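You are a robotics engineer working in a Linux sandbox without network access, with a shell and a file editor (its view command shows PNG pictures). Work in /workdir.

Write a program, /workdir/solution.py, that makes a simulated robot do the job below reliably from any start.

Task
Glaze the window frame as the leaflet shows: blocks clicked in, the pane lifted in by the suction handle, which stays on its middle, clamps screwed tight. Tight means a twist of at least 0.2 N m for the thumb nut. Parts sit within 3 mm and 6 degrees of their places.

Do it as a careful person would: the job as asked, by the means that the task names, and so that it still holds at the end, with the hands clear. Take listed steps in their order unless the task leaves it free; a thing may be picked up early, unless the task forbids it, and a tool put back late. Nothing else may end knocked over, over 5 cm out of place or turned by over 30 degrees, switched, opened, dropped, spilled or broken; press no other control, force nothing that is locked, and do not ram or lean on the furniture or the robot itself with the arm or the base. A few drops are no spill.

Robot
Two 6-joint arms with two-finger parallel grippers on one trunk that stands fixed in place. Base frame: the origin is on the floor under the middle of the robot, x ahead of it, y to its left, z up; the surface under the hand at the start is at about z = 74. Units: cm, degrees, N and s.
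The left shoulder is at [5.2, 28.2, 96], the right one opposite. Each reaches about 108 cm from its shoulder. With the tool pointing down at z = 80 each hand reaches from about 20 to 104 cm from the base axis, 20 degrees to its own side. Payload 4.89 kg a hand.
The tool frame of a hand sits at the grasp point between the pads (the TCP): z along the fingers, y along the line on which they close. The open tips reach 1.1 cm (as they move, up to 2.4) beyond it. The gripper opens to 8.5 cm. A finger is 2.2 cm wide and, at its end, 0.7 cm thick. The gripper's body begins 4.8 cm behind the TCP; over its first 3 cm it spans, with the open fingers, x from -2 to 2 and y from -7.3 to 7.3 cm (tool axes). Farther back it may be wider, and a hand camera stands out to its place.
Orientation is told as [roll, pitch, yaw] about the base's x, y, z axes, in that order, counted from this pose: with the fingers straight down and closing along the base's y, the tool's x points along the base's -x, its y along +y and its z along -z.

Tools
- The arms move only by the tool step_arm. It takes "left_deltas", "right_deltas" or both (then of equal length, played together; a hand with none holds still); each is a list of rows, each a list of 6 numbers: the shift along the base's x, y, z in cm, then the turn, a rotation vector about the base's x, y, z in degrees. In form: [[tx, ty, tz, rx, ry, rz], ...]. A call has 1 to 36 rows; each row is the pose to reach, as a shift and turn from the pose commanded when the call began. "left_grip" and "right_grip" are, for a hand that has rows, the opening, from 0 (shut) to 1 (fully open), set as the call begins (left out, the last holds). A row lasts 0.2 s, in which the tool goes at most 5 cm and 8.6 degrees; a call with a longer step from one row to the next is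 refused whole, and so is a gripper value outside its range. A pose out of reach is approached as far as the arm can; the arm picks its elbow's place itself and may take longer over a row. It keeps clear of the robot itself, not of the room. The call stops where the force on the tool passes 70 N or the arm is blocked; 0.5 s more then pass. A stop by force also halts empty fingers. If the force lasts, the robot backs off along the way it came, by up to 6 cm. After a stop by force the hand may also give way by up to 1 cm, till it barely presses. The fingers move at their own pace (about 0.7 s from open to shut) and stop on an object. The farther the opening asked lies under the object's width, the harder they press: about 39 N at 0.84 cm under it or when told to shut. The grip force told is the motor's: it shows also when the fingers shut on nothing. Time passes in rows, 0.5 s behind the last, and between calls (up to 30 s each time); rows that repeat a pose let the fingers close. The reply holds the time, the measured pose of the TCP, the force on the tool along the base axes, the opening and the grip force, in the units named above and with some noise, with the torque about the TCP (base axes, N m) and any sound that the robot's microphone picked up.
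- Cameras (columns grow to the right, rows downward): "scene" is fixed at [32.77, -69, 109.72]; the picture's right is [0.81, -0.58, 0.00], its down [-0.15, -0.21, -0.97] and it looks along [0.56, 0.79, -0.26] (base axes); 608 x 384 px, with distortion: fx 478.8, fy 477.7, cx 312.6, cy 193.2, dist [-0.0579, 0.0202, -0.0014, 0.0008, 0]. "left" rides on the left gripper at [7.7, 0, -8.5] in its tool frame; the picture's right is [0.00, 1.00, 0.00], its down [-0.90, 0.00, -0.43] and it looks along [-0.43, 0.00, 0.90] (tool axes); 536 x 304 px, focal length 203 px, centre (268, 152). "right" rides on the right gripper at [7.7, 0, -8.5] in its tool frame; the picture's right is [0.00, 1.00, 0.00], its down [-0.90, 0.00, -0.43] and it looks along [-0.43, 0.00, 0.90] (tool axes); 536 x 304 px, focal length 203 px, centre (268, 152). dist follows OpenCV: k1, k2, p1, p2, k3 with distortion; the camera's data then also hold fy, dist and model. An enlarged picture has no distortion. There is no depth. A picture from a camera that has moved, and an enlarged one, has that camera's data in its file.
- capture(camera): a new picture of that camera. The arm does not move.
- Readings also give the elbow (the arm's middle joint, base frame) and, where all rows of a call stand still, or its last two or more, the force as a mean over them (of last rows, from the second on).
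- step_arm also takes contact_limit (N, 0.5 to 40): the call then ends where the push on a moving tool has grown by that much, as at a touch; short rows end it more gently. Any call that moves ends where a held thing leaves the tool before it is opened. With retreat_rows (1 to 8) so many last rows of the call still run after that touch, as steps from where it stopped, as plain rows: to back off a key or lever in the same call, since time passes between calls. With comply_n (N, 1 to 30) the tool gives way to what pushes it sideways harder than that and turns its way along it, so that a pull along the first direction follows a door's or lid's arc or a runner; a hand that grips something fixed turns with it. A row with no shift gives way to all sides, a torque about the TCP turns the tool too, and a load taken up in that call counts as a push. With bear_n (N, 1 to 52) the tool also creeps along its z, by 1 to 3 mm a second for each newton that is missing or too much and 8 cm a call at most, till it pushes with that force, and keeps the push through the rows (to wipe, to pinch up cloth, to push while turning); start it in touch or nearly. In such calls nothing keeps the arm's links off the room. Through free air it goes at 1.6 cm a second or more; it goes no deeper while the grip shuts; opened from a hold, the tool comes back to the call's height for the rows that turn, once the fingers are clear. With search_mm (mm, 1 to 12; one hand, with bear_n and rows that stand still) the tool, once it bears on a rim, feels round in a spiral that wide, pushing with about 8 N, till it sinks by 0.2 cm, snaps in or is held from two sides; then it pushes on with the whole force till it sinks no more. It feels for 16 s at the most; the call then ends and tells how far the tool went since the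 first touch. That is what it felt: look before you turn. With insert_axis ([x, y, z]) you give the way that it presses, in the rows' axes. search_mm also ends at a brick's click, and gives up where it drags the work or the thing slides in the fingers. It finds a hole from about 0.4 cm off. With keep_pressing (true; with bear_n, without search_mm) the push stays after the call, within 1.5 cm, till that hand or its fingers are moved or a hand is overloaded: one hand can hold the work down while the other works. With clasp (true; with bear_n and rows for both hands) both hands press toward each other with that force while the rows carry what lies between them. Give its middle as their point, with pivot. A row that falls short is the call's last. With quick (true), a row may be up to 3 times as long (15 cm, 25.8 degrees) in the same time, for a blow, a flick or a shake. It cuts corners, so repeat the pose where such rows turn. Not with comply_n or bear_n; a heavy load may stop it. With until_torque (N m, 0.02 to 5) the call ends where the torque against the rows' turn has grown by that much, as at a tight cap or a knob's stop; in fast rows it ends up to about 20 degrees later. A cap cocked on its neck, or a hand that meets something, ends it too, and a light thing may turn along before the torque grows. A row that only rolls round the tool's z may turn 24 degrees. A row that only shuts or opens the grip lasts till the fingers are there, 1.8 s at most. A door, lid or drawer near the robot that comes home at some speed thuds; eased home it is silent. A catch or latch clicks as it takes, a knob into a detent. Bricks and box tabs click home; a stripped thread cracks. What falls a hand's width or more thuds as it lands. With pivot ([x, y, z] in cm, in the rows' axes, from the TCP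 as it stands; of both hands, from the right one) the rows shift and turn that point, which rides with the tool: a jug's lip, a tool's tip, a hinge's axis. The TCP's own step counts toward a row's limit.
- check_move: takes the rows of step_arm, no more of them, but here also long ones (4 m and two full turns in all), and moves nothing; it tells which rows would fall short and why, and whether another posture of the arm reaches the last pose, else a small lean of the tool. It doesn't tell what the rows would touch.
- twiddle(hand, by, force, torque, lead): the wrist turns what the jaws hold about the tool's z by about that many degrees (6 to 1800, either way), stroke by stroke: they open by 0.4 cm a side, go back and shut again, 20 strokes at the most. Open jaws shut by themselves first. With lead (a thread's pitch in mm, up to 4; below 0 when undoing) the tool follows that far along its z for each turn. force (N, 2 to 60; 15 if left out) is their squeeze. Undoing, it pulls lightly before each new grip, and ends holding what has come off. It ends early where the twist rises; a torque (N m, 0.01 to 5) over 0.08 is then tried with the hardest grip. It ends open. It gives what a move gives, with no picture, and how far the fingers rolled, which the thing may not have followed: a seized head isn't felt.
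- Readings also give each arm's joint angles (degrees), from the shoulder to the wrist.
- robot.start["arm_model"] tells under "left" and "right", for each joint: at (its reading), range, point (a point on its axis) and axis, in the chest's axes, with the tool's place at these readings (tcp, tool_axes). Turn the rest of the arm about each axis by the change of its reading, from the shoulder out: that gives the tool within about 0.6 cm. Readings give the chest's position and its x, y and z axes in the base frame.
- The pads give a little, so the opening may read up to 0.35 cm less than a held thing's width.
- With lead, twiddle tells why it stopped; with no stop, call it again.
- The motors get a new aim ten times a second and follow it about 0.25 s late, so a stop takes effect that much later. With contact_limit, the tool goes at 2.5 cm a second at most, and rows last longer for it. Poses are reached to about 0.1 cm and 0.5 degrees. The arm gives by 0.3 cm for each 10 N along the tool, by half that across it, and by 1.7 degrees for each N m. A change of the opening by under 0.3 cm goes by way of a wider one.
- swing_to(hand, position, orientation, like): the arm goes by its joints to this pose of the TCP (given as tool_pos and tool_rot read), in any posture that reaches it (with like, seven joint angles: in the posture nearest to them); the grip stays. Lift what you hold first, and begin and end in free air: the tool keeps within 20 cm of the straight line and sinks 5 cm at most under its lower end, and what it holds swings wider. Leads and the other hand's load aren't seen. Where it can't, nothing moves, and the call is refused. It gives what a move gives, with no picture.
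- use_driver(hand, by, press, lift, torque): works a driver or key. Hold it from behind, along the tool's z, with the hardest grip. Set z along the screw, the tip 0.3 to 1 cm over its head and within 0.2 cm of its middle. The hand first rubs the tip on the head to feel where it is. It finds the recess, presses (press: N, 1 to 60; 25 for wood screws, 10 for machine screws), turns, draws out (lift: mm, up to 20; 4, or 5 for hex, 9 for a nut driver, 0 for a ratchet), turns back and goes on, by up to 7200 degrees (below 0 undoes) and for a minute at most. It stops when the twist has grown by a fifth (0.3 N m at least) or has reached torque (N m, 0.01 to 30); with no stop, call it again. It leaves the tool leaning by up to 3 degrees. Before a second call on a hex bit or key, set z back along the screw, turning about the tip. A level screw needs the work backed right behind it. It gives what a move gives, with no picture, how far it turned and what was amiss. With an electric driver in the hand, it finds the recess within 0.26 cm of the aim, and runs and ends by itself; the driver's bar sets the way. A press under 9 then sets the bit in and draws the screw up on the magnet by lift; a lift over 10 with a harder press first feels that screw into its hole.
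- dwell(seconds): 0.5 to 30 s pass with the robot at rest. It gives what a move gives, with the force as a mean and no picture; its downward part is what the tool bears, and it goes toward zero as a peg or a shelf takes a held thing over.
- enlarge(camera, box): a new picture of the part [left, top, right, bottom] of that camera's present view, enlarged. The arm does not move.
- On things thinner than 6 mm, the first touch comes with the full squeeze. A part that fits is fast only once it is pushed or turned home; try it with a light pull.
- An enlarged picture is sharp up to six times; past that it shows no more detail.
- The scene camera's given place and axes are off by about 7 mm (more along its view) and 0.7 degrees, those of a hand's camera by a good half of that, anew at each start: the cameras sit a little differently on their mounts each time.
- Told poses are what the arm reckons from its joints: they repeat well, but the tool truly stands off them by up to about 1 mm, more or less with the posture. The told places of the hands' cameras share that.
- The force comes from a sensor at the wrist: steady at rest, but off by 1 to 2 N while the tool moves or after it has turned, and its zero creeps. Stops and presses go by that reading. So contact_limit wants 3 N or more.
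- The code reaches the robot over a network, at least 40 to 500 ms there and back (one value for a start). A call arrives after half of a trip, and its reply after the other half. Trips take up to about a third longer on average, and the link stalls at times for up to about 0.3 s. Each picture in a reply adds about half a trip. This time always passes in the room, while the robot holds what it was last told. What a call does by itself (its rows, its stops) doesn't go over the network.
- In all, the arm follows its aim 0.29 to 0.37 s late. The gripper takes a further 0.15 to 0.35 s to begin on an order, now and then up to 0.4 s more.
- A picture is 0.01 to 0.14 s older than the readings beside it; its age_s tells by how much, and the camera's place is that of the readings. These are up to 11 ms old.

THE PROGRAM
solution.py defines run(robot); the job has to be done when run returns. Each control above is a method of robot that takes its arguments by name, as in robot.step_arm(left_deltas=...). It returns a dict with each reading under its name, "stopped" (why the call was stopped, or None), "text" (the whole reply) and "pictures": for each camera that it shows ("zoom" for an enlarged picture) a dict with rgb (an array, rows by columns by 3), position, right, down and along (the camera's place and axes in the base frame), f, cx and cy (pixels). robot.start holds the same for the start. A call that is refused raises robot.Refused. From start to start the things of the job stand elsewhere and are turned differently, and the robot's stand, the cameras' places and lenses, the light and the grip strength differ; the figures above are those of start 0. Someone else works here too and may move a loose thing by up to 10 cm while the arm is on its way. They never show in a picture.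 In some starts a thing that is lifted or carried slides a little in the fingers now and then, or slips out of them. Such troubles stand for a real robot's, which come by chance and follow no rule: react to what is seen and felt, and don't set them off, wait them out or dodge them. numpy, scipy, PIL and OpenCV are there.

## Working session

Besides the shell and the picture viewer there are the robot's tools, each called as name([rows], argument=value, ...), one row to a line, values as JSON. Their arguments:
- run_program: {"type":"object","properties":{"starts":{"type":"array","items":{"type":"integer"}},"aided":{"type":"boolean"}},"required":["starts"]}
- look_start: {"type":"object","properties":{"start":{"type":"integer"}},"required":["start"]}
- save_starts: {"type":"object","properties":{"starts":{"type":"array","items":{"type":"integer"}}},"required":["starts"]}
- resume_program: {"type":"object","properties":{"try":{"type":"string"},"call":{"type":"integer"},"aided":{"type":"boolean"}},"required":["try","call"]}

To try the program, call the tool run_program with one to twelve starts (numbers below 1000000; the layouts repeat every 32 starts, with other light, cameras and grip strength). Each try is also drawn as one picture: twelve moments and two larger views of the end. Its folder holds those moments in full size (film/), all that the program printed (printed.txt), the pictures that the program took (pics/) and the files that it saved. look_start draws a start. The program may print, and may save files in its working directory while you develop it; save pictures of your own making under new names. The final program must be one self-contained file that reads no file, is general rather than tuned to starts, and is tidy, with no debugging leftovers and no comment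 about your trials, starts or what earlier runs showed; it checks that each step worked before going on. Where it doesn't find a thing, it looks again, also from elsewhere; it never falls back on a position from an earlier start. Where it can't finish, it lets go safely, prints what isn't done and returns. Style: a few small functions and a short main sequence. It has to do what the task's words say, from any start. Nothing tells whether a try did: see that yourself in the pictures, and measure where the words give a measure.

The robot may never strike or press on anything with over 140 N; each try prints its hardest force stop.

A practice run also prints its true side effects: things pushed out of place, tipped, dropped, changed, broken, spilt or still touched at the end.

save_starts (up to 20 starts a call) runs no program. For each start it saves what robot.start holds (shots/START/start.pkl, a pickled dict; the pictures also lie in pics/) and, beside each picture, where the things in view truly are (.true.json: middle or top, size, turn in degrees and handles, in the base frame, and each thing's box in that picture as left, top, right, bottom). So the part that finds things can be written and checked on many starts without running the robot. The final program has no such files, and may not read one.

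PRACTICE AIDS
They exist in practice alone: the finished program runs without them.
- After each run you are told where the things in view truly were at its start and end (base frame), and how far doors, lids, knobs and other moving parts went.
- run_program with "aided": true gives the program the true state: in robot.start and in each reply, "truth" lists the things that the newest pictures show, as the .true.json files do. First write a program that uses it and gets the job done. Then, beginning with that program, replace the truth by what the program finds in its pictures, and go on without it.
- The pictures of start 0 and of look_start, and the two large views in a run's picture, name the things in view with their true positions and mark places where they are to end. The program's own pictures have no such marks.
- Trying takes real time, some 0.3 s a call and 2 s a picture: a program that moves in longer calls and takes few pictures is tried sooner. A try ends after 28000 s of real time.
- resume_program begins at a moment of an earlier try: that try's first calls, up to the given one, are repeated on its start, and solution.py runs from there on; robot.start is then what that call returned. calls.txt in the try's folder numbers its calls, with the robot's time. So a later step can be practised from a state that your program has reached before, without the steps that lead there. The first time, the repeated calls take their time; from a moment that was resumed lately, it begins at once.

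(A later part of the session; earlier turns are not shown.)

```bash
cd /workdir && cat src/c_moving.py src/d_bench.py
```

```text
MAX_STRETCH = 81.0  # from the shoulder to the wrist, the elbow a little bent
BALL = turned(*[(np.cos(a), np.sin(a)) for a in np.radians(np.arange(-80, 81, 20))])


def tip_reach(opening):
    """How far the fingertips stand beyond the TCP."""
    return np.sqrt(32.66 - (opening / 2 - 0.6) ** 2) - 3.295


def finger_sections(opening, side):
    """Cross-sections of a finger, from its tip up."""
    inner, back = opening / 2, np.arange(0, 9.1, 0.75)
    outer = np.interp(back, (0, 1.2, 3, 5.1, 9), (inner + 0.75, inner + 0.9, inner + 1.6, inner + 3.4, 7))
    half = np.interp(back, (0, 3, 5, 9), (1.1, 1.2, 1.6, 2.5))
    return [grid(np.linspace(-x, x, 5), (side * inner, side * y), [z - tip_reach(opening)])
            for x, y, z in zip(half, outer, back)]


@cache
def gripper_points(opening):
    """Points all over the gripper and its camera."""
    balls = ((-8.2, 9.6, 2.5), (4.2, 9.6, 2.3), (0, 11, 4.5), (0, 18, 5.5), (0, 24, 6.5))
    return np.vstack(finger_sections(opening, 1) + finger_sections(opening, -1)
                     + [BALL * radius + (x, 0, z) for x, z, radius in balls])


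class Hand:
    def __init__(self, robot, side):
        self.robot, self.side = robot, side
        self.sign = 1 if side == "left" else -1
        self.shoulder = np.add(robot.start["chest position"], robot.start["arm_model"][side]["point"][0])
        self.parking = pose(self.shoulder + (46, 8 * self.sign, 6))
        self.mount = np.eye(4)  # the camera's true pose in its told one
        self.bias = np.zeros(3)  # what makes this arm's readings agree with the other's
        self.part = self.held = None  # what it holds, and that part's pose in the hand
        self.sounds = ""
        self.note(robot.start)
        self.first_pose = self.pose

    def note(self, reply):
        self.pose = pose(reply[self.side + "_tool_pos"] + self.bias, *reply[self.side + "_tool_rot"][::-1])
        self.width = reply[self.side + "_width"]
        self.sounds += str(reply.get("heard", ""))
        trace_reply(self, reply)  # DEV
        return reply.get("stopped")

    def step(self, rows, opening=None, **options):
        """Play rows; gives the reason for a stop, if any."""
        options[self.side + "_deltas"] = np.asarray(rows, float).tolist()
        if opening is not None:
            options[self.side + "_grip"] = min(float(opening) / 8.5, 1.0)
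        return self.note(self.robot.step_arm(**options))

    def stay(self, rows=1, opening=None, **options):
        return self.step(np.zeros((rows, 6)), opening, **options)

    def arm(self, T):
        """At this pose: the arm's stretch, its bearing, the last joint's angle and the wrist's joints."""
        wrist = placed(T, (0, 0, 24.2))
        x, y, _ = wrist - self.shoulder
        bearing = np.arctan2(y, x) + self.sign * np.arcsin(13.4 / max(np.hypot(x, y), 14))
        aside = np.array([-np.sin(bearing), np.cos(bearing), 0])
        across = unit(aside @ T[:3, :2])
        second = wrist - 10 * (across[1] * T[:3, 0] - across[0] * T[:3, 1])
        first = second + 13.4 * self.sign * aside
        roll = np.degrees(np.arctan2(*across))
        return norm(first - self.shoulder), np.degrees(bearing), roll, [second, first]

    def reaches(self, T):
        stretch, _, roll, _ = self.arm(T)
        return stretch < MAX_STRETCH and abs(roll) < 166

    def within_reach(self, T):
        for _ in range(3):
            back = unit((self.shoulder - at(T)) * (1, 1, 0))
            T = nudge(T, back * max(self.arm(T)[0] - MAX_STRETCH - 0.4, 0))
        return T

    def points(self, T, opening):
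        """Points all over the hand and the wrist at this pose."""
        joints = [BALL * 6.5 + joint for joint in self.arm(T)[3]]
        return np.vstack([placed(T, gripper_points(round(opening, 1)))] + joints)

    def unwound(self, T):
        """Place and angles, the yaw counted so that no turn passes the wrist's stop."""
        yaw, pitch, roll = angles(T)
        _, bearing, last_joint, _ = self.arm(T)
        return np.r_[at(T), bearing + last_joint + wrap(yaw - bearing - last_joint), pitch, roll]

    def path(self, start, end, pace, turn=8):
        a, b = self.unwound(start), self.unwound(end)
        count = int(max(norm((b - a)[:3]) / pace, norm((b - a)[3:]) / turn)) + 1
        return [self.within_reach(pose(p[:3], *p[3:])) for p in np.linspace(a, b, count + 1)]

    def move(self, *stops, pace=4.0, **options):
        """Go through these poses at a pace in cm a row, pausing for a row at each."""
        turn = 15 if options.get("quick") else 8
        path = [T for leg in pairwise((self.pose, *stops)) for T in self.path(*leg, pace, turn)]
        for i in range(1, len(path), 36):
            stopped = self.step([change(self.pose, T) for T in path[i:i + 36]], **options)
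            if stopped:
                return stopped
        return None

    def release(self):
        """Let go, and rise clear of what was held."""
        self.part = None
        self.stay(opening=self.width + 1.1)
        self.move(raised(self.pose, 3.5), pace=2)

    def view(self, picture):
        view = View(dict(picture, position=picture["position"] + self.bias), self.mount)
        for side in (-1, 1):
            for pair in pairwise(finger_sections(self.width - 0.3, side)):
                pixels = view.project(placed(self.pose, np.vstack(pair)))
                cv2.fillConvexPoly(view.clear, np.int32(pixels[hull(pixels)]), 0)
        return view

    def look(self, point=None, span=0):
        """A picture; given a point, enlarged to span so many cm round it."""
        view = View(self.robot.start["pictures"][self.side], self.mount)
        view.camera = self.pose @ inv(self.first_pose) @ view.camera
        whole = np.array(view.rgb.shape[1::-1])
        share = 1 if point is None else max(span * view.scale(point) / whole[1], 1 / 12)
        if share > 0.45:
            return self.view(self.robot.capture(camera=self.side)["pictures"][self.side])
        middle = np.clip(view.project(point), share * whole, (1 - share) * whole)
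        box = np.r_[middle - share * whole, middle + share * whole].round().astype(int).tolist()
        return self.view(self.robot.enlarge(camera=self.side, box=box)["pictures"]["zoom"])


# ---------------------------------------------------------------- the bench

@dataclass(eq=False)
class Part:
    kind: Kind
    pose: np.ndarray
    fitted: bool = False

    @property
    def middle(self):
        return placed(self.pose, self.kind.middle)


class Relief:
    """A height map of the bench."""
    CELL, CORNER = 0.2, np.array([10, -100])

    def __init__(self, floor):
        self.heights = np.full((700, 1000), floor, np.float32)

    def add(self, corners):
        cells = (corners[:, :2] - self.CORNER)[:, ::-1] / self.CELL
        cv2.fillConvexPoly(self.heights, np.int32(cells[hull(cells)] * 16), corners[:, 2].max(), shift=4)

    def under(self, points):
        cells = np.rint((points[..., :2] - self.CORNER) / self.CELL).astype(int)
        return self.heights[tuple(np.clip(cells, 0, np.subtract(self.heights.shape, 1)).T)]

    def gap(self, points):
        return np.min(points[:, 2] - self.under(points))


class Bench:
    """The hands, and what is known of the things on the table."""

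    def __init__(self, robot):
        self.hands = self.left, self.right = Hand(robot, "left"), Hand(robot, "right")
        self.frame = self.stand = self.leaflet = None
        self.parts = []
        self.counts = {BLOCK: 4, HANDLE: 1, PANE: 0, CLAMP: 4, NUT: 4}

    def loose(self, kind):
        return [part for part in self.parts if part.kind is kind and not part.fitted]

    def relief(self, margin, without=()):
        relief = Relief(self.frame[2, 3] + TABLE)
        for share in np.linspace(0, 1, 20):
            strip = grid((LEAFLET_TOP[0] * share - 1, 22), (-LEAFLET_HALF - 1, LEAFLET_HALF + 1),
                         [LEAFLET_TOP[2] * share + 1])
            relief.add(placed(self.leaflet, strip))
        relief.add(placed(self.stand, band(0, -0.4)))
        solids = [grid((-12.8, 12.8), (-16.5, 16.5), [BOARD]), band(6.5, RIM), band(2.1), band(-1.2, BOARD)]
        for solid in solids + [placed(stud, turned((0.4, STUD_TOP))) for stud in STUDS]:
            relief.add(placed(self.frame, solid))
        fixed = relief.heights.copy()
        pieces = [placed(p.pose, piece) for p in self.parts if p not in without for piece in p.kind.pieces]
        for piece in sorted(pieces, key=lambda corners: corners[:, 2].max()):
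            relief.add(piece)
        size = 2 * round(margin / relief.CELL) + 1
        disc = cv2.getStructuringElement(cv2.MORPH_ELLIPSE, (size, size))
        relief.heights = cv2.dilate(np.maximum(relief.heights, fixed), disc)
        return relief

    def travel(self, hand, goal, opening=None):
        """Park the other hand; then go up, across and down, no higher than what is in the way needs."""
        for other in self.hands:
            if other is not hand and goal is not hand.parking:
                self.park(other)
        relief = self.relief(1.2, [hand.part])
        load = placed(hand.held, filled(hand.part.kind.corners)) if hand.part else np.zeros((1, 3))
        for z in max(hand.pose[2, 3], goal[2, 3]) + np.arange(0, 30, 0.7):
            ends = [raised(T, z - T[2, 3]) for T in (hand.pose, goal)]
            if all(relief.gap(np.vstack([hand.points(T, max(hand.width, opening or 0)), placed(T, load)])) > 0.9
                   for T in hand.path(*ends, pace=1.5)):
                break
        stopped = hand.move(*ends, goal, pace=2.5 if hand.part else 4, opening=opening, quick=not hand.part)
        if stopped:
            raise Retry(stopped)

    def park(self, hand):
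        if norm(at(hand.pose) - at(hand.parking)) > 3:
            self.travel(hand, hand.parking)


def overview(bench):
    """Find the frame, the pane and the leaflet roughly, from high up."""
    bench.right.move(bench.right.parking, quick=True)
    for x, y, pitch in ((68, 18, -20), (62, 0, -15), (62, 35, -15), (75, 15, -25)):
        bench.left.move(pose((x, y, NOMINAL_TABLE + 32), 0, pitch), opening=0, quick=True)
        view = bench.left.look()
        frame, frame_score = find_ring(view, NOMINAL_TABLE - TABLE + RIM / 2, FRAME_BANDS)
        stand, pane_score = find_ring(view, NOMINAL_TABLE - TABLE + STAND, PANE_BANDS, at(frame))
        trace("overview", at(frame), frame_score, at(stand), pane_score)  # DEV
        if min(frame_score, pane_score) > 0.6:
            bench.frame, bench.stand = raised(frame, -RIM / 2), stand
            bench.leaflet = find_leaflet(view, at(raised(bench.frame, TABLE)))
            bench.parts.append(Part(GLASS, stand @ PANE_MIDDLE))
            return
    raise Stuck("the frame and the pane were not found")


def gauge(bench, hand):
    """Feel the frame's height, then measure the frame and the camera's mount from several sides."""
    rim = pose(placed(bench.frame, (-9.8, 0.3, RIM + tip_reach(0))))
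    bench.travel(hand, raised(rim, 2), opening=0)
    if not hand.move(raised(rim, -2), pace=0.2, contact_limit=4):
        raise Retry("the frame was not felt")
    frame, views = raised(bench.frame, hand.pose[2, 3] - rim[2, 3]), []
    for yaw, pitch, spot in ((-90, 0, (0, 0, 11)), (0, 0, (-4, -6, 10)), (0, 0, (2, 6, 16)),
                             (0, -25, (-8, 0, 11)), (90, 0, (0, 0, 11))):
        bench.travel(hand, pose(at(frame), yaw - 20 * hand.sign) @ pose(spot, 0, pitch), opening=8.5)
        views.append(hand.look())
    frame, hand.mount = calibrate(views, frame)
    share = np.mean([agreement(view, frame, frame_edges) for view in views])
    trace("gauge", hand.side, at(frame), angles(frame), change(np.eye(4), hand.mount), share)  # DEV
    if share < 0.55:
        raise Retry("the frame was not seen clearly")
    if hand is bench.left:
        bench.frame = frame
    else:
        hand.bias = at(bench.frame) - at(frame)
        bench.frame = nudge(bench.frame, 0, change(bench.frame, frame)[3:] / 2)


def sightings(bench, view, kind):
    """(point, height of what it lies on) for whatever may be a loose part of this kind."""
    relief = bench.relief(0, [part for part in bench.parts if part.kind not in (GLASS, PANE)])
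    paper = view.project(placed(bench.leaflet, extruded(LEAFLET_HALF, (0, 0), LEAFLET_TOP[::2])))
    paper = paper[hull(paper)].astype(np.float32)
    fitted = [placed(p.pose, p.kind.pieces[0].mean(0)) for p in bench.parts if p.fitted and p.kind is kind]
    for floor in bench.frame[2, 3] + np.array([RIM, 0, BOARD, TABLE]):
        for point in blobs(view, kind, floor):
            pixel, (x, y, _) = view.project(point), point - at(bench.frame)
            if (abs(x) < 36 and abs(y) < 64 and (kind is PANE or abs(relief.under(point) - floor) < 0.29)
                    and cv2.pointPolygonTest(paper, pixel.tolist(), True) < 0
                    and all(norm(view.project(p) - pixel) > view.scale(p) for p in fitted)):
                yield point, floor


def inspect(bench, hand, kind, point):
    """The pose of the part of this kind near the point, from an enlarged picture; or None."""
    view = hand.look(point, 1.5 + 0.6 * kind.size.max())
    for spot, floor in sorted(sightings(bench, view, kind), key=lambda seen: norm(seen[0] - point)):
        T = identify(view, kind, spot, floor) if norm(spot - point) < 3 else None
        if T is not None:
            return T
    return None


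def survey(bench, wanted):
    """Find the loose parts anew, from one lookout after another till none is missing."""
    bench.parts = [part for part in bench.parts if part.fitted or part.kind is GLASS]
    lookouts = [(bench.right, -12, -25, 0), (bench.right, -12, -25, -32), (bench.left, -12, 20, 0),
                (bench.right, -2, -36, -20), (bench.right, 2, -12, -30), (bench.left, -2, 0, -10),
                (bench.left, -2, 28, -25), (bench.right, -16, -40, 0), (bench.right, -16, -5, 0)]
    for hand, x, y, pitch in lookouts:
        missing = [kind for kind, count in bench.counts.items()
                   if sum(part.kind is kind for part in bench.parts) < count]
        if not missing:
            return
        bench.travel(hand, pose(at(bench.frame) + (x, y, 26), 0, pitch), opening=0)
        view = hand.look()
        for kind in missing:
            for point, _ in sightings(bench, view, kind):
                known = [part.middle for part in bench.parts if part.kind is kind]
                T = None if any(norm(p - point) < 1.8 for p in known) else inspect(bench, hand, kind, point)
                if T is not None and all(norm(p - placed(T, kind.middle)) > 1.2 for p in known):
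                    bench.parts.append(Part(kind, T))
    if not bench.loose(wanted):
        raise Stuck(f"no {wanted.name} was found")


# ---------------------------------------------------------------- planning
```

```bash
cd /workdir && cat src/e_planning.py src/f_handling.py; cat dev/build.sh dev/spy.py dev/tr.sh
```

```text
HOVER = 3.5  # how far over its grip the hand stops to look


@dataclass
class Grip:
    hand: Hand
    part: Part
    hold: np.ndarray  # the hand's pose in the part's axes
    width: float
    cost: float

    def works(self, relief, T, play=1.1):
        """Whether the hand can hold the part so at this pose, and open there by some play."""
        H = T @ self.hold
        return (self.hand.reaches(raised(H, HOVER))
                and relief.gap(self.hand.points(H, self.width + play)) > 0.05)


def grips(bench, relief, part, fitting):
    """The ways to pick a part up as it lies, the least leaning first."""
    kind, found = part.kind, []
    lie = max(kind.lies, key=lambda T: T[2, :3] @ part.pose[2, :3])
    if fitting and tilt(lie) > 1:
        return found
    corners = placed(lie, kind.pieces[0] if fitting else kind.corners)
    spot = kind.grip if fitting else np.r_[placed(lie, kind.middle)[:2], corners[:, 2].min() + 0.2]
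    step = 15 if kind is NUT and tilt(lie) != 90 else 180 if fitting else 90
    most = (20 if kind is BLOCK else 30) if fitting else 50
    for hand, yaw, lean in product(bench.hands, range(0, 360, step), range(-most, most + 1, 5)):
        width = np.ptp(corners @ pose(yaw=yaw)[:3, 1])
        forward = np.clip(1.1 * np.tan(np.radians(lean)), -1.1, 1.1)
        hold = pose(spot, yaw, lean) @ pose((-forward, 0, tip_reach(width)))
        hold = inv(lie) @ raised(hold, (1.1 - abs(forward)) * abs(np.sin(np.radians(lean))))
        stretch, _, roll, _ = hand.arm(part.pose @ hold)
        grip = Grip(hand, part, hold, width, abs(lean) + abs(roll) / 60 + stretch / 10)
        if grip.works(relief, part.pose, 1.5):
            found.append(grip)
    return sorted(found, key=lambda grip: grip.cost)


def fitting_plan(bench, relief, part, goal):
    """A grip that takes the part straight to its place, and its pose there; or None."""
    turns = (0, -30, -60, -90) if part.kind is NUT else (0,)
    for grip in grips(bench, relief, part, True):
        targets = [goal @ pose(yaw=yaw) for yaw in range(0, 360, max(part.kind.period, 10))]
        for target in sorted(targets, key=lambda T: abs(grip.hand.arm(T @ grip.hold)[2] + 2 * turns[-1])):
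            if all(grip.works(relief, target @ pose(yaw=turn)) for turn in turns):
                return grip, target
    return None


def free_spots(bench, part):
    """Where the part can be laid down before the frame, in reach of both hands."""
    spots = [placed(bench.frame, (-19, y, TABLE)) for y in (0, 4, -4, 8, -8, 12, -12, -16, -20)]
    others = [other.middle for other in bench.parts if other is not part]
    return sorted(spots, key=lambda spot: -min([8] + [norm((p - spot)[:2]) for p in others]))[:3]


def staging_plan(bench, relief, part, goal):
    """A grip that takes the part to where it is handier, and its pose there; or None."""
    choices = grips(bench, relief, part, False)
    for lie, spot, yaw in product(part.kind.lies[:3], free_spots(bench, part), range(0, 360, 30)):
        target = resting(part.kind, spot, spot[2], pose(yaw=angles(goal)[0] + yaw) @ lie)
        grip = next((grip for grip in choices if grip.works(relief, target)), None)
        if grip and (tilt(lie) > 1 or fitting_plan(bench, relief, Part(part.kind, target), goal)):
            return grip, target
    return None


def plan(bench, kind, goal):
    """The best grip for this step, the pose to bring the part to, and whether that is its place."""
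    for planner in (fitting_plan,) if kind in (HANDLE, PANE) else (fitting_plan, staging_plan):
        plans = [planner(bench, bench.relief(0.2, [part]), part, goal) for part in bench.loose(kind)]
        if any(plans):
            return *min(filter(None, plans), key=lambda pair: pair[0].cost), planner is fitting_plan
    raise Retry(f"no {kind.name} is within reach")


# ---------------------------------------------------------------- handling

TIGHT = 0.24  # N m


def aligned(kind, T, like):
    """Of the poses that look the same as T, the one nearest to another."""
    offset = angles(inv(T) @ like)[0]
    return T @ pose(yaw=offset - wrap(offset, kind.period))


def sight_pane(bench, hand):
    """Bring the pane's pose up to date, from over it."""
    pane, view = bench.loose(GLASS)[0], hand.look()
    T, share = fit(view, GLASS, pane.pose, (1, 1, 0, 0, 0, 4), reaches=(1.5, 0.8, 0.4, 0.15))
    trace("pane", at(T), angles(T), share)  # DEV
    if share < 0.35:
        raise Retry("the pane is not where it was")
    pane.pose = T
    return T


def pick(bench, grip):
    hand, part, kind = grip.hand, grip.part, grip.part.kind
    bench.travel(hand, raised(part.pose @ grip.hold, HOVER), opening=grip.width + 1.5)
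    seen = inspect(bench, hand, kind, part.middle)
    if seen is None:
        raise Retry(f"the {kind.name} is not where it was")
    before, part.pose = part.pose, aligned(kind, seen, part.pose)
    trace_truth("hover", kind, part.pose)  # DEV
    if norm(placed(part.pose, kind.corners) - placed(before, kind.corners), axis=1).max() > 1:
        raise Retry(f"the {kind.name} has moved")
    if hand.move(raised(part.pose @ grip.hold, HOVER - 0.3), part.pose @ grip.hold, contact_limit=8):
        raise Retry(f"the fingers met something on their way to the {kind.name}")
    hand.stay(opening=0)
    if abs(hand.width - grip.width) > 0.35:
        raise Retry(f"the fingers did not get hold of the {kind.name}")
    hand.part, hand.held = part, inv(grip.hold)


def check_load(hand):
    """Measure how the part now sits in the fingers."""
    kind, guess = hand.part.kind, hand.pose @ hand.held
    view = hand.look(placed(guess, kind.middle), 1 + 0.5 * kind.size.max())
    T, share = fit(view, kind, guess, (0.3, 0.1, 0.3, 0.5, 3, 0.5), hand.pose[:3, :3])
    trace("load", change(hand.held, inv(hand.pose) @ T), share)  # DEV
    trace_truth("load", kind, T)  # DEV
    if share < 0.3:
        raise Retry(f"the {kind.name} is not seen in the fingers")
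    hand.held = inv(hand.pose) @ T


def height_over(hand, target):
    return (hand.pose @ hand.held - target)[2, 3]


def set_down(bench, hand, target):
    bench.travel(hand, raised(target, 1.2) @ inv(hand.held))
    hand.move(raised(target, -0.6) @ inv(hand.held), pace=0.3, contact_limit=4)
    hand.part.pose = target
    hand.release()


def clicked(hand):
    return hand.sounds.rfind("snap") > hand.sounds.rfind("pop")


def insert(hand, target):
    """Feel the held part into its place; tells whether it went home."""
    kind = hand.part.kind
    hand.sounds = ""
    hand.move(raised(target, kind.entry + 0.4) @ inv(hand.held), pace=0.5)
    if kind in (HANDLE, PANE):
        hand.move(raised(target, -0.6) @ inv(hand.held), pace=0.15, contact_limit=kind.push)
        if height_over(hand, target) < 0.2 or kind is HANDLE:
            return True
    hand.stay(3, bear_n=kind.push, search_mm=4, insert_axis=[0, 0, -1])
    trace("insert", change(target, hand.pose @ hand.held))  # DEV
    if kind is BLOCK:
        return clicked(hand)
    return height_over(hand, target) < kind.entry - (0.1 if kind is NUT else kind.entry / 2)


def screw(bench, hand, target):
    """Run the held nut down in strokes, till it bears the twist twice running."""
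    relief = bench.relief(0.2, [hand.part])
    grip = Grip(hand, hand.part, inv(hand.held), hand.width, 0)
    back, ahead = (next(turn for turn in range(0, 360, 8)
                        if not grip.works(relief, target @ pose(yaw=way * (turn + 8)))) for way in (1, -1))
    stroke, total, tight = ahead, 0, 0
    while total < 9 * 360:
        left = max(NUT_START - NUT_SEAT - total / 360 * THREAD_PITCH, 0)
        start, turns = hand.unwound(hand.pose)[3], np.arange(8, min(stroke, 288) + 1, 8)
        stopped = hand.step([(0, 0, -min(turn / 360 * THREAD_PITCH, left), 0, 0, -turn) for turn in turns],
                            pivot=(at(target) + (0, 0, 1) - at(hand.pose)).tolist(), until_torque=TIGHT)
        total += start - hand.unwound(hand.pose)[3]
        tight = tight + 1 if stopped and "torque" in stopped else 0
        if tight: [hand.stay(1) for _ in range(4)]  # DEV
        if tight == 2:
            trace("screwed", total, back, ahead)  # DEV
            return
        hand.stay(opening=grip.width + 1.1)
        left = max(NUT_START - NUT_SEAT - total / 360 * THREAD_PITCH, 0)
        stroke = min(back + ahead, 288)
        now = hand.unwound(hand.pose)[3] - hand.unwound(target @ grip.hold)[3]
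        begin = (back - ahead + stroke) / 2
        turns = np.linspace(now, begin, int(abs(begin - now) / 16) + 2)[1:]
        hand.step([change(hand.pose, raised(target, left) @ pose(yaw=turn) @ grip.hold) for turn in turns], quick=True)
        hand.stay(opening=0)
        if abs(hand.width - grip.width) > 0.35:
            break
    raise Retry("the nut did not come tight")


def sits_right(hand, kind, target):
    view = hand.look(placed(target, kind.middle), 1 + 0.5 * kind.size.max())
    T, share = fit(view, kind, target, (0.2, 0.2, 0, 0, 0, 3))
    off = change(target, T)
    trace("sits", kind.name, off, share)  # DEV
    trace_truth("final", kind, target)  # DEV
    return share > 0.3 and norm(off[:3]) < 0.3 and abs(wrap(off[5], kind.period)) < 6


def place(bench, hand, target):
    part, kind = hand.part, hand.part.kind
    for _ in range(3):
        bench.travel(hand, raised(target, kind.entry + 1.2) @ inv(hand.held))
        if kind is HANDLE:
            target = aligned(HANDLE, sight_pane(bench, hand), target)
        check_load(hand)
        if insert(hand, target):
            break
    else:
        raise Retry(f"the {kind.name} did not go home")
    if kind is NUT:
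        screw(bench, hand, target)
    hand.release()
    if not sits_right(hand, kind, target) or kind is BLOCK and not clicked(hand):
        raise Retry(f"the {kind.name} does not sit right")
    part.pose, part.fitted = target, True
    if kind is HANDLE:  # from now on, handle and glass are one part
        bench.parts.remove(part)
        bench.loose(GLASS)[0].kind = PANE
        bench.counts.update({HANDLE: 0, PANE: 1})


def free_hands(bench):
    """Lay down what is still held, and open fingers that are shut on something."""
    for hand in bench.hands:
        if hand.part and hand.width > 0.8:
            spot, attitude = free_spots(bench, hand.part)[0], pose(yaw=angles(hand.pose @ hand.held)[0])
            aside = resting(hand.part.kind, spot, spot[2], attitude)
            set_down(bench, hand, hand.part.pose)
        elif norm(at(hand.pose) - at(hand.parking)) > 3:
            hand.release()


def fit_part(bench, kind, goal):
    """Bring a part of this kind to its place, beginning anew after a mishap."""
    for _ in range(10):
        try:
            if not bench.loose(kind):
                survey(bench, kind)
            grip, target, final = plan(bench, kind, goal)
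            trace("PLAN", kind.name, grip.hand.side, at(grip.part.pose), angles(grip.part.pose @ grip.hold), at(target), angles(target @ grip.hold), final)  # DEV
            pick(bench, grip)
            if final:
                return place(bench, grip.hand, target)
            set_down(bench, grip.hand, target)
        except Retry as mishap:
            print(f"Beginning this step anew: {mishap}")
            free_hands(bench)
            survey(bench, kind)
    raise Stuck(f"a {kind.name} could not be fitted")


# ---------------------------------------------------------------- the job

def run(robot):
    robot = Spy(robot)  # DEV
    bench = Bench(robot)
    steps = [(BLOCK, pocket) for pocket in POCKETS]
    steps += [(HANDLE, None), (PANE, raised(PANE_MIDDLE, RIM))]
    steps += [(CLAMP, raised(stud, RIM)) for stud in STUDS]
    steps += [(NUT, raised(stud, NUT_SEAT)) for stud in STUDS]
    try:
        overview(bench)
        for hand in bench.hands:
            gauge(bench, hand)
        while steps:
            kind, site = steps[0]
            fit_part(bench, kind, bench.loose(GLASS)[0].pose if kind is HANDLE else bench.frame @ site)
            steps.pop(0)
        print("The window is glazed.")
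    except (Stuck, Retry, robot.Refused) as trouble:
        print(f"Stopped: {trouble}. Not fitted: {', '.join(kind.name for kind, _ in steps)}.")
        free_hands(bench)
    for hand in bench.hands:
        bench.park(hand)
    robot.done(bench)  # DEV
cd /workdir
if [ "$1" = final ]; then cat src/[a-f]_*.py | grep -v '# DEV' > solution.py; else cat src/[a-f]_*.py dev/spy.py > solution.py; fi
cat src/[a-f]_*.py dev/spy.py > dev/sol.py
python3 -c "import solution" && wc -l solution.py


# DEV tail
import pickle, time, sys
np.set_printoptions(precision=2, suppress=True, linewidth=200, legacy='1.25')
SPY = {'truth': None, 'clock': 0, 'log': None, 'n': 0, 'calls': 0}
def trace(*a):
    line = f"[{SPY['clock']:.0f}s c{SPY['calls']} p{SPY['n']}] " + ' '.join(str(np.round(x, 2)) if isinstance(x, (float, np.ndarray, np.floating)) else str(x) for x in a)
    if SPY['log']: SPY['log'].write(line + '\n'); SPY['log'].flush()
    elif SPY.get('echo'): print(line)
STD = ('clock', 'left_', 'right_', 'chest', 'left joints', 'right joints')
def trace_reply(h, r):
    SPY['clock'] = r.get('clock', 0); s = h.side
    extra = ' | '.join(l for l in r.get('text', '').split('\n') if not l.startswith(STD))[:260]
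    trace('  .', s[0], r[s + '_tool_pos'], r[s + '_tool_rot'], 'F', r[s + '_contact_force'], 'T', r[s + '_ft_torque'], 'w', r[s + '_width'], r[s + '_finger_force'], SPY.get('opts', ''), extra)
def trace_truth(tag, kind, T):
    L = [t for t in SPY['truth'] or [] if kind.name in t['name']]
    if not L: return
    mid = placed(T, kind.middle) if kind is not PANE else placed(T @ inv(PANE_MIDDLE), (0, .3, -.2))
    t = min(L, key=lambda t: norm(t['centre'] - mid))
    dy = wrap(angles(T)[0] - t['yaw'] + {HANDLE: 0, PANE: 180}.get(kind, 90), kind.period)
    trace('  TRUTH', tag, kind.name, 'est-true', mid - t['centre'], 'dyaw', dy, 'tilt est/true', tilt(T), t['tilt'], t['centre'])
class Spy:
    def __init__(s, robot):
        s.r = robot; s.start = robot.start; s.Refused = robot.Refused
        SPY['log'] = open('trace.txt', 'w'); s.f = open('views.pkl', 'wb')
        old = Hand.view
        def view(h, pic):
            v = old(h, pic)
            pickle.dump(dict(v.__dict__, rgb=pic['rgb'], view=1, hand=h.pose, side=h.side, held=h.held, width=h.width, truth=SPY['truth']), s.f); s.f.flush()
            return v
        Hand.view = view
    def step_arm(s, **k):
        SPY['calls'] += 1
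        SPY['opts'] = ' '.join(f'{a}={np.round(b, 2)}' if 'deltas' not in a else f'n={len(b)}' for a, b in k.items() if not isinstance(b, bool))
        return s.r.step_arm(**k)
    def pic(s, r):
        SPY['calls'] += 1; SPY['n'] += 1; SPY['truth'] = r.get('truth'); return r
    def capture(s, **k): return s.pic(s.r.capture(**k))
    def enlarge(s, **k): return s.pic(s.r.enlarge(**k))
    def done(s, bench): print('clock', SPY['clock'], 'calls', SPY['calls'], 'pics', SPY['n'], 'cpu', round(time.process_time()))
sed -e 's/; the commanded pose.*//' -e 's/stopped in row/ST/' -e 's/(right hand)//; s/(left hand)//' -e 's/pivot=\[[^]]*\]//' -e 's/insert_axis=\[[^]]*\]//' -e 's/the force on the tool changed by as much as was asked/CONTACT/' -e 's/the [a-z]* tool went since the first touch/went/' -e 's/it sank and bears again, or is held from two sides/SANK/' -e 's/until_torque/ut/' -e 's/, /,/g' runs/$1/trace.txt
```

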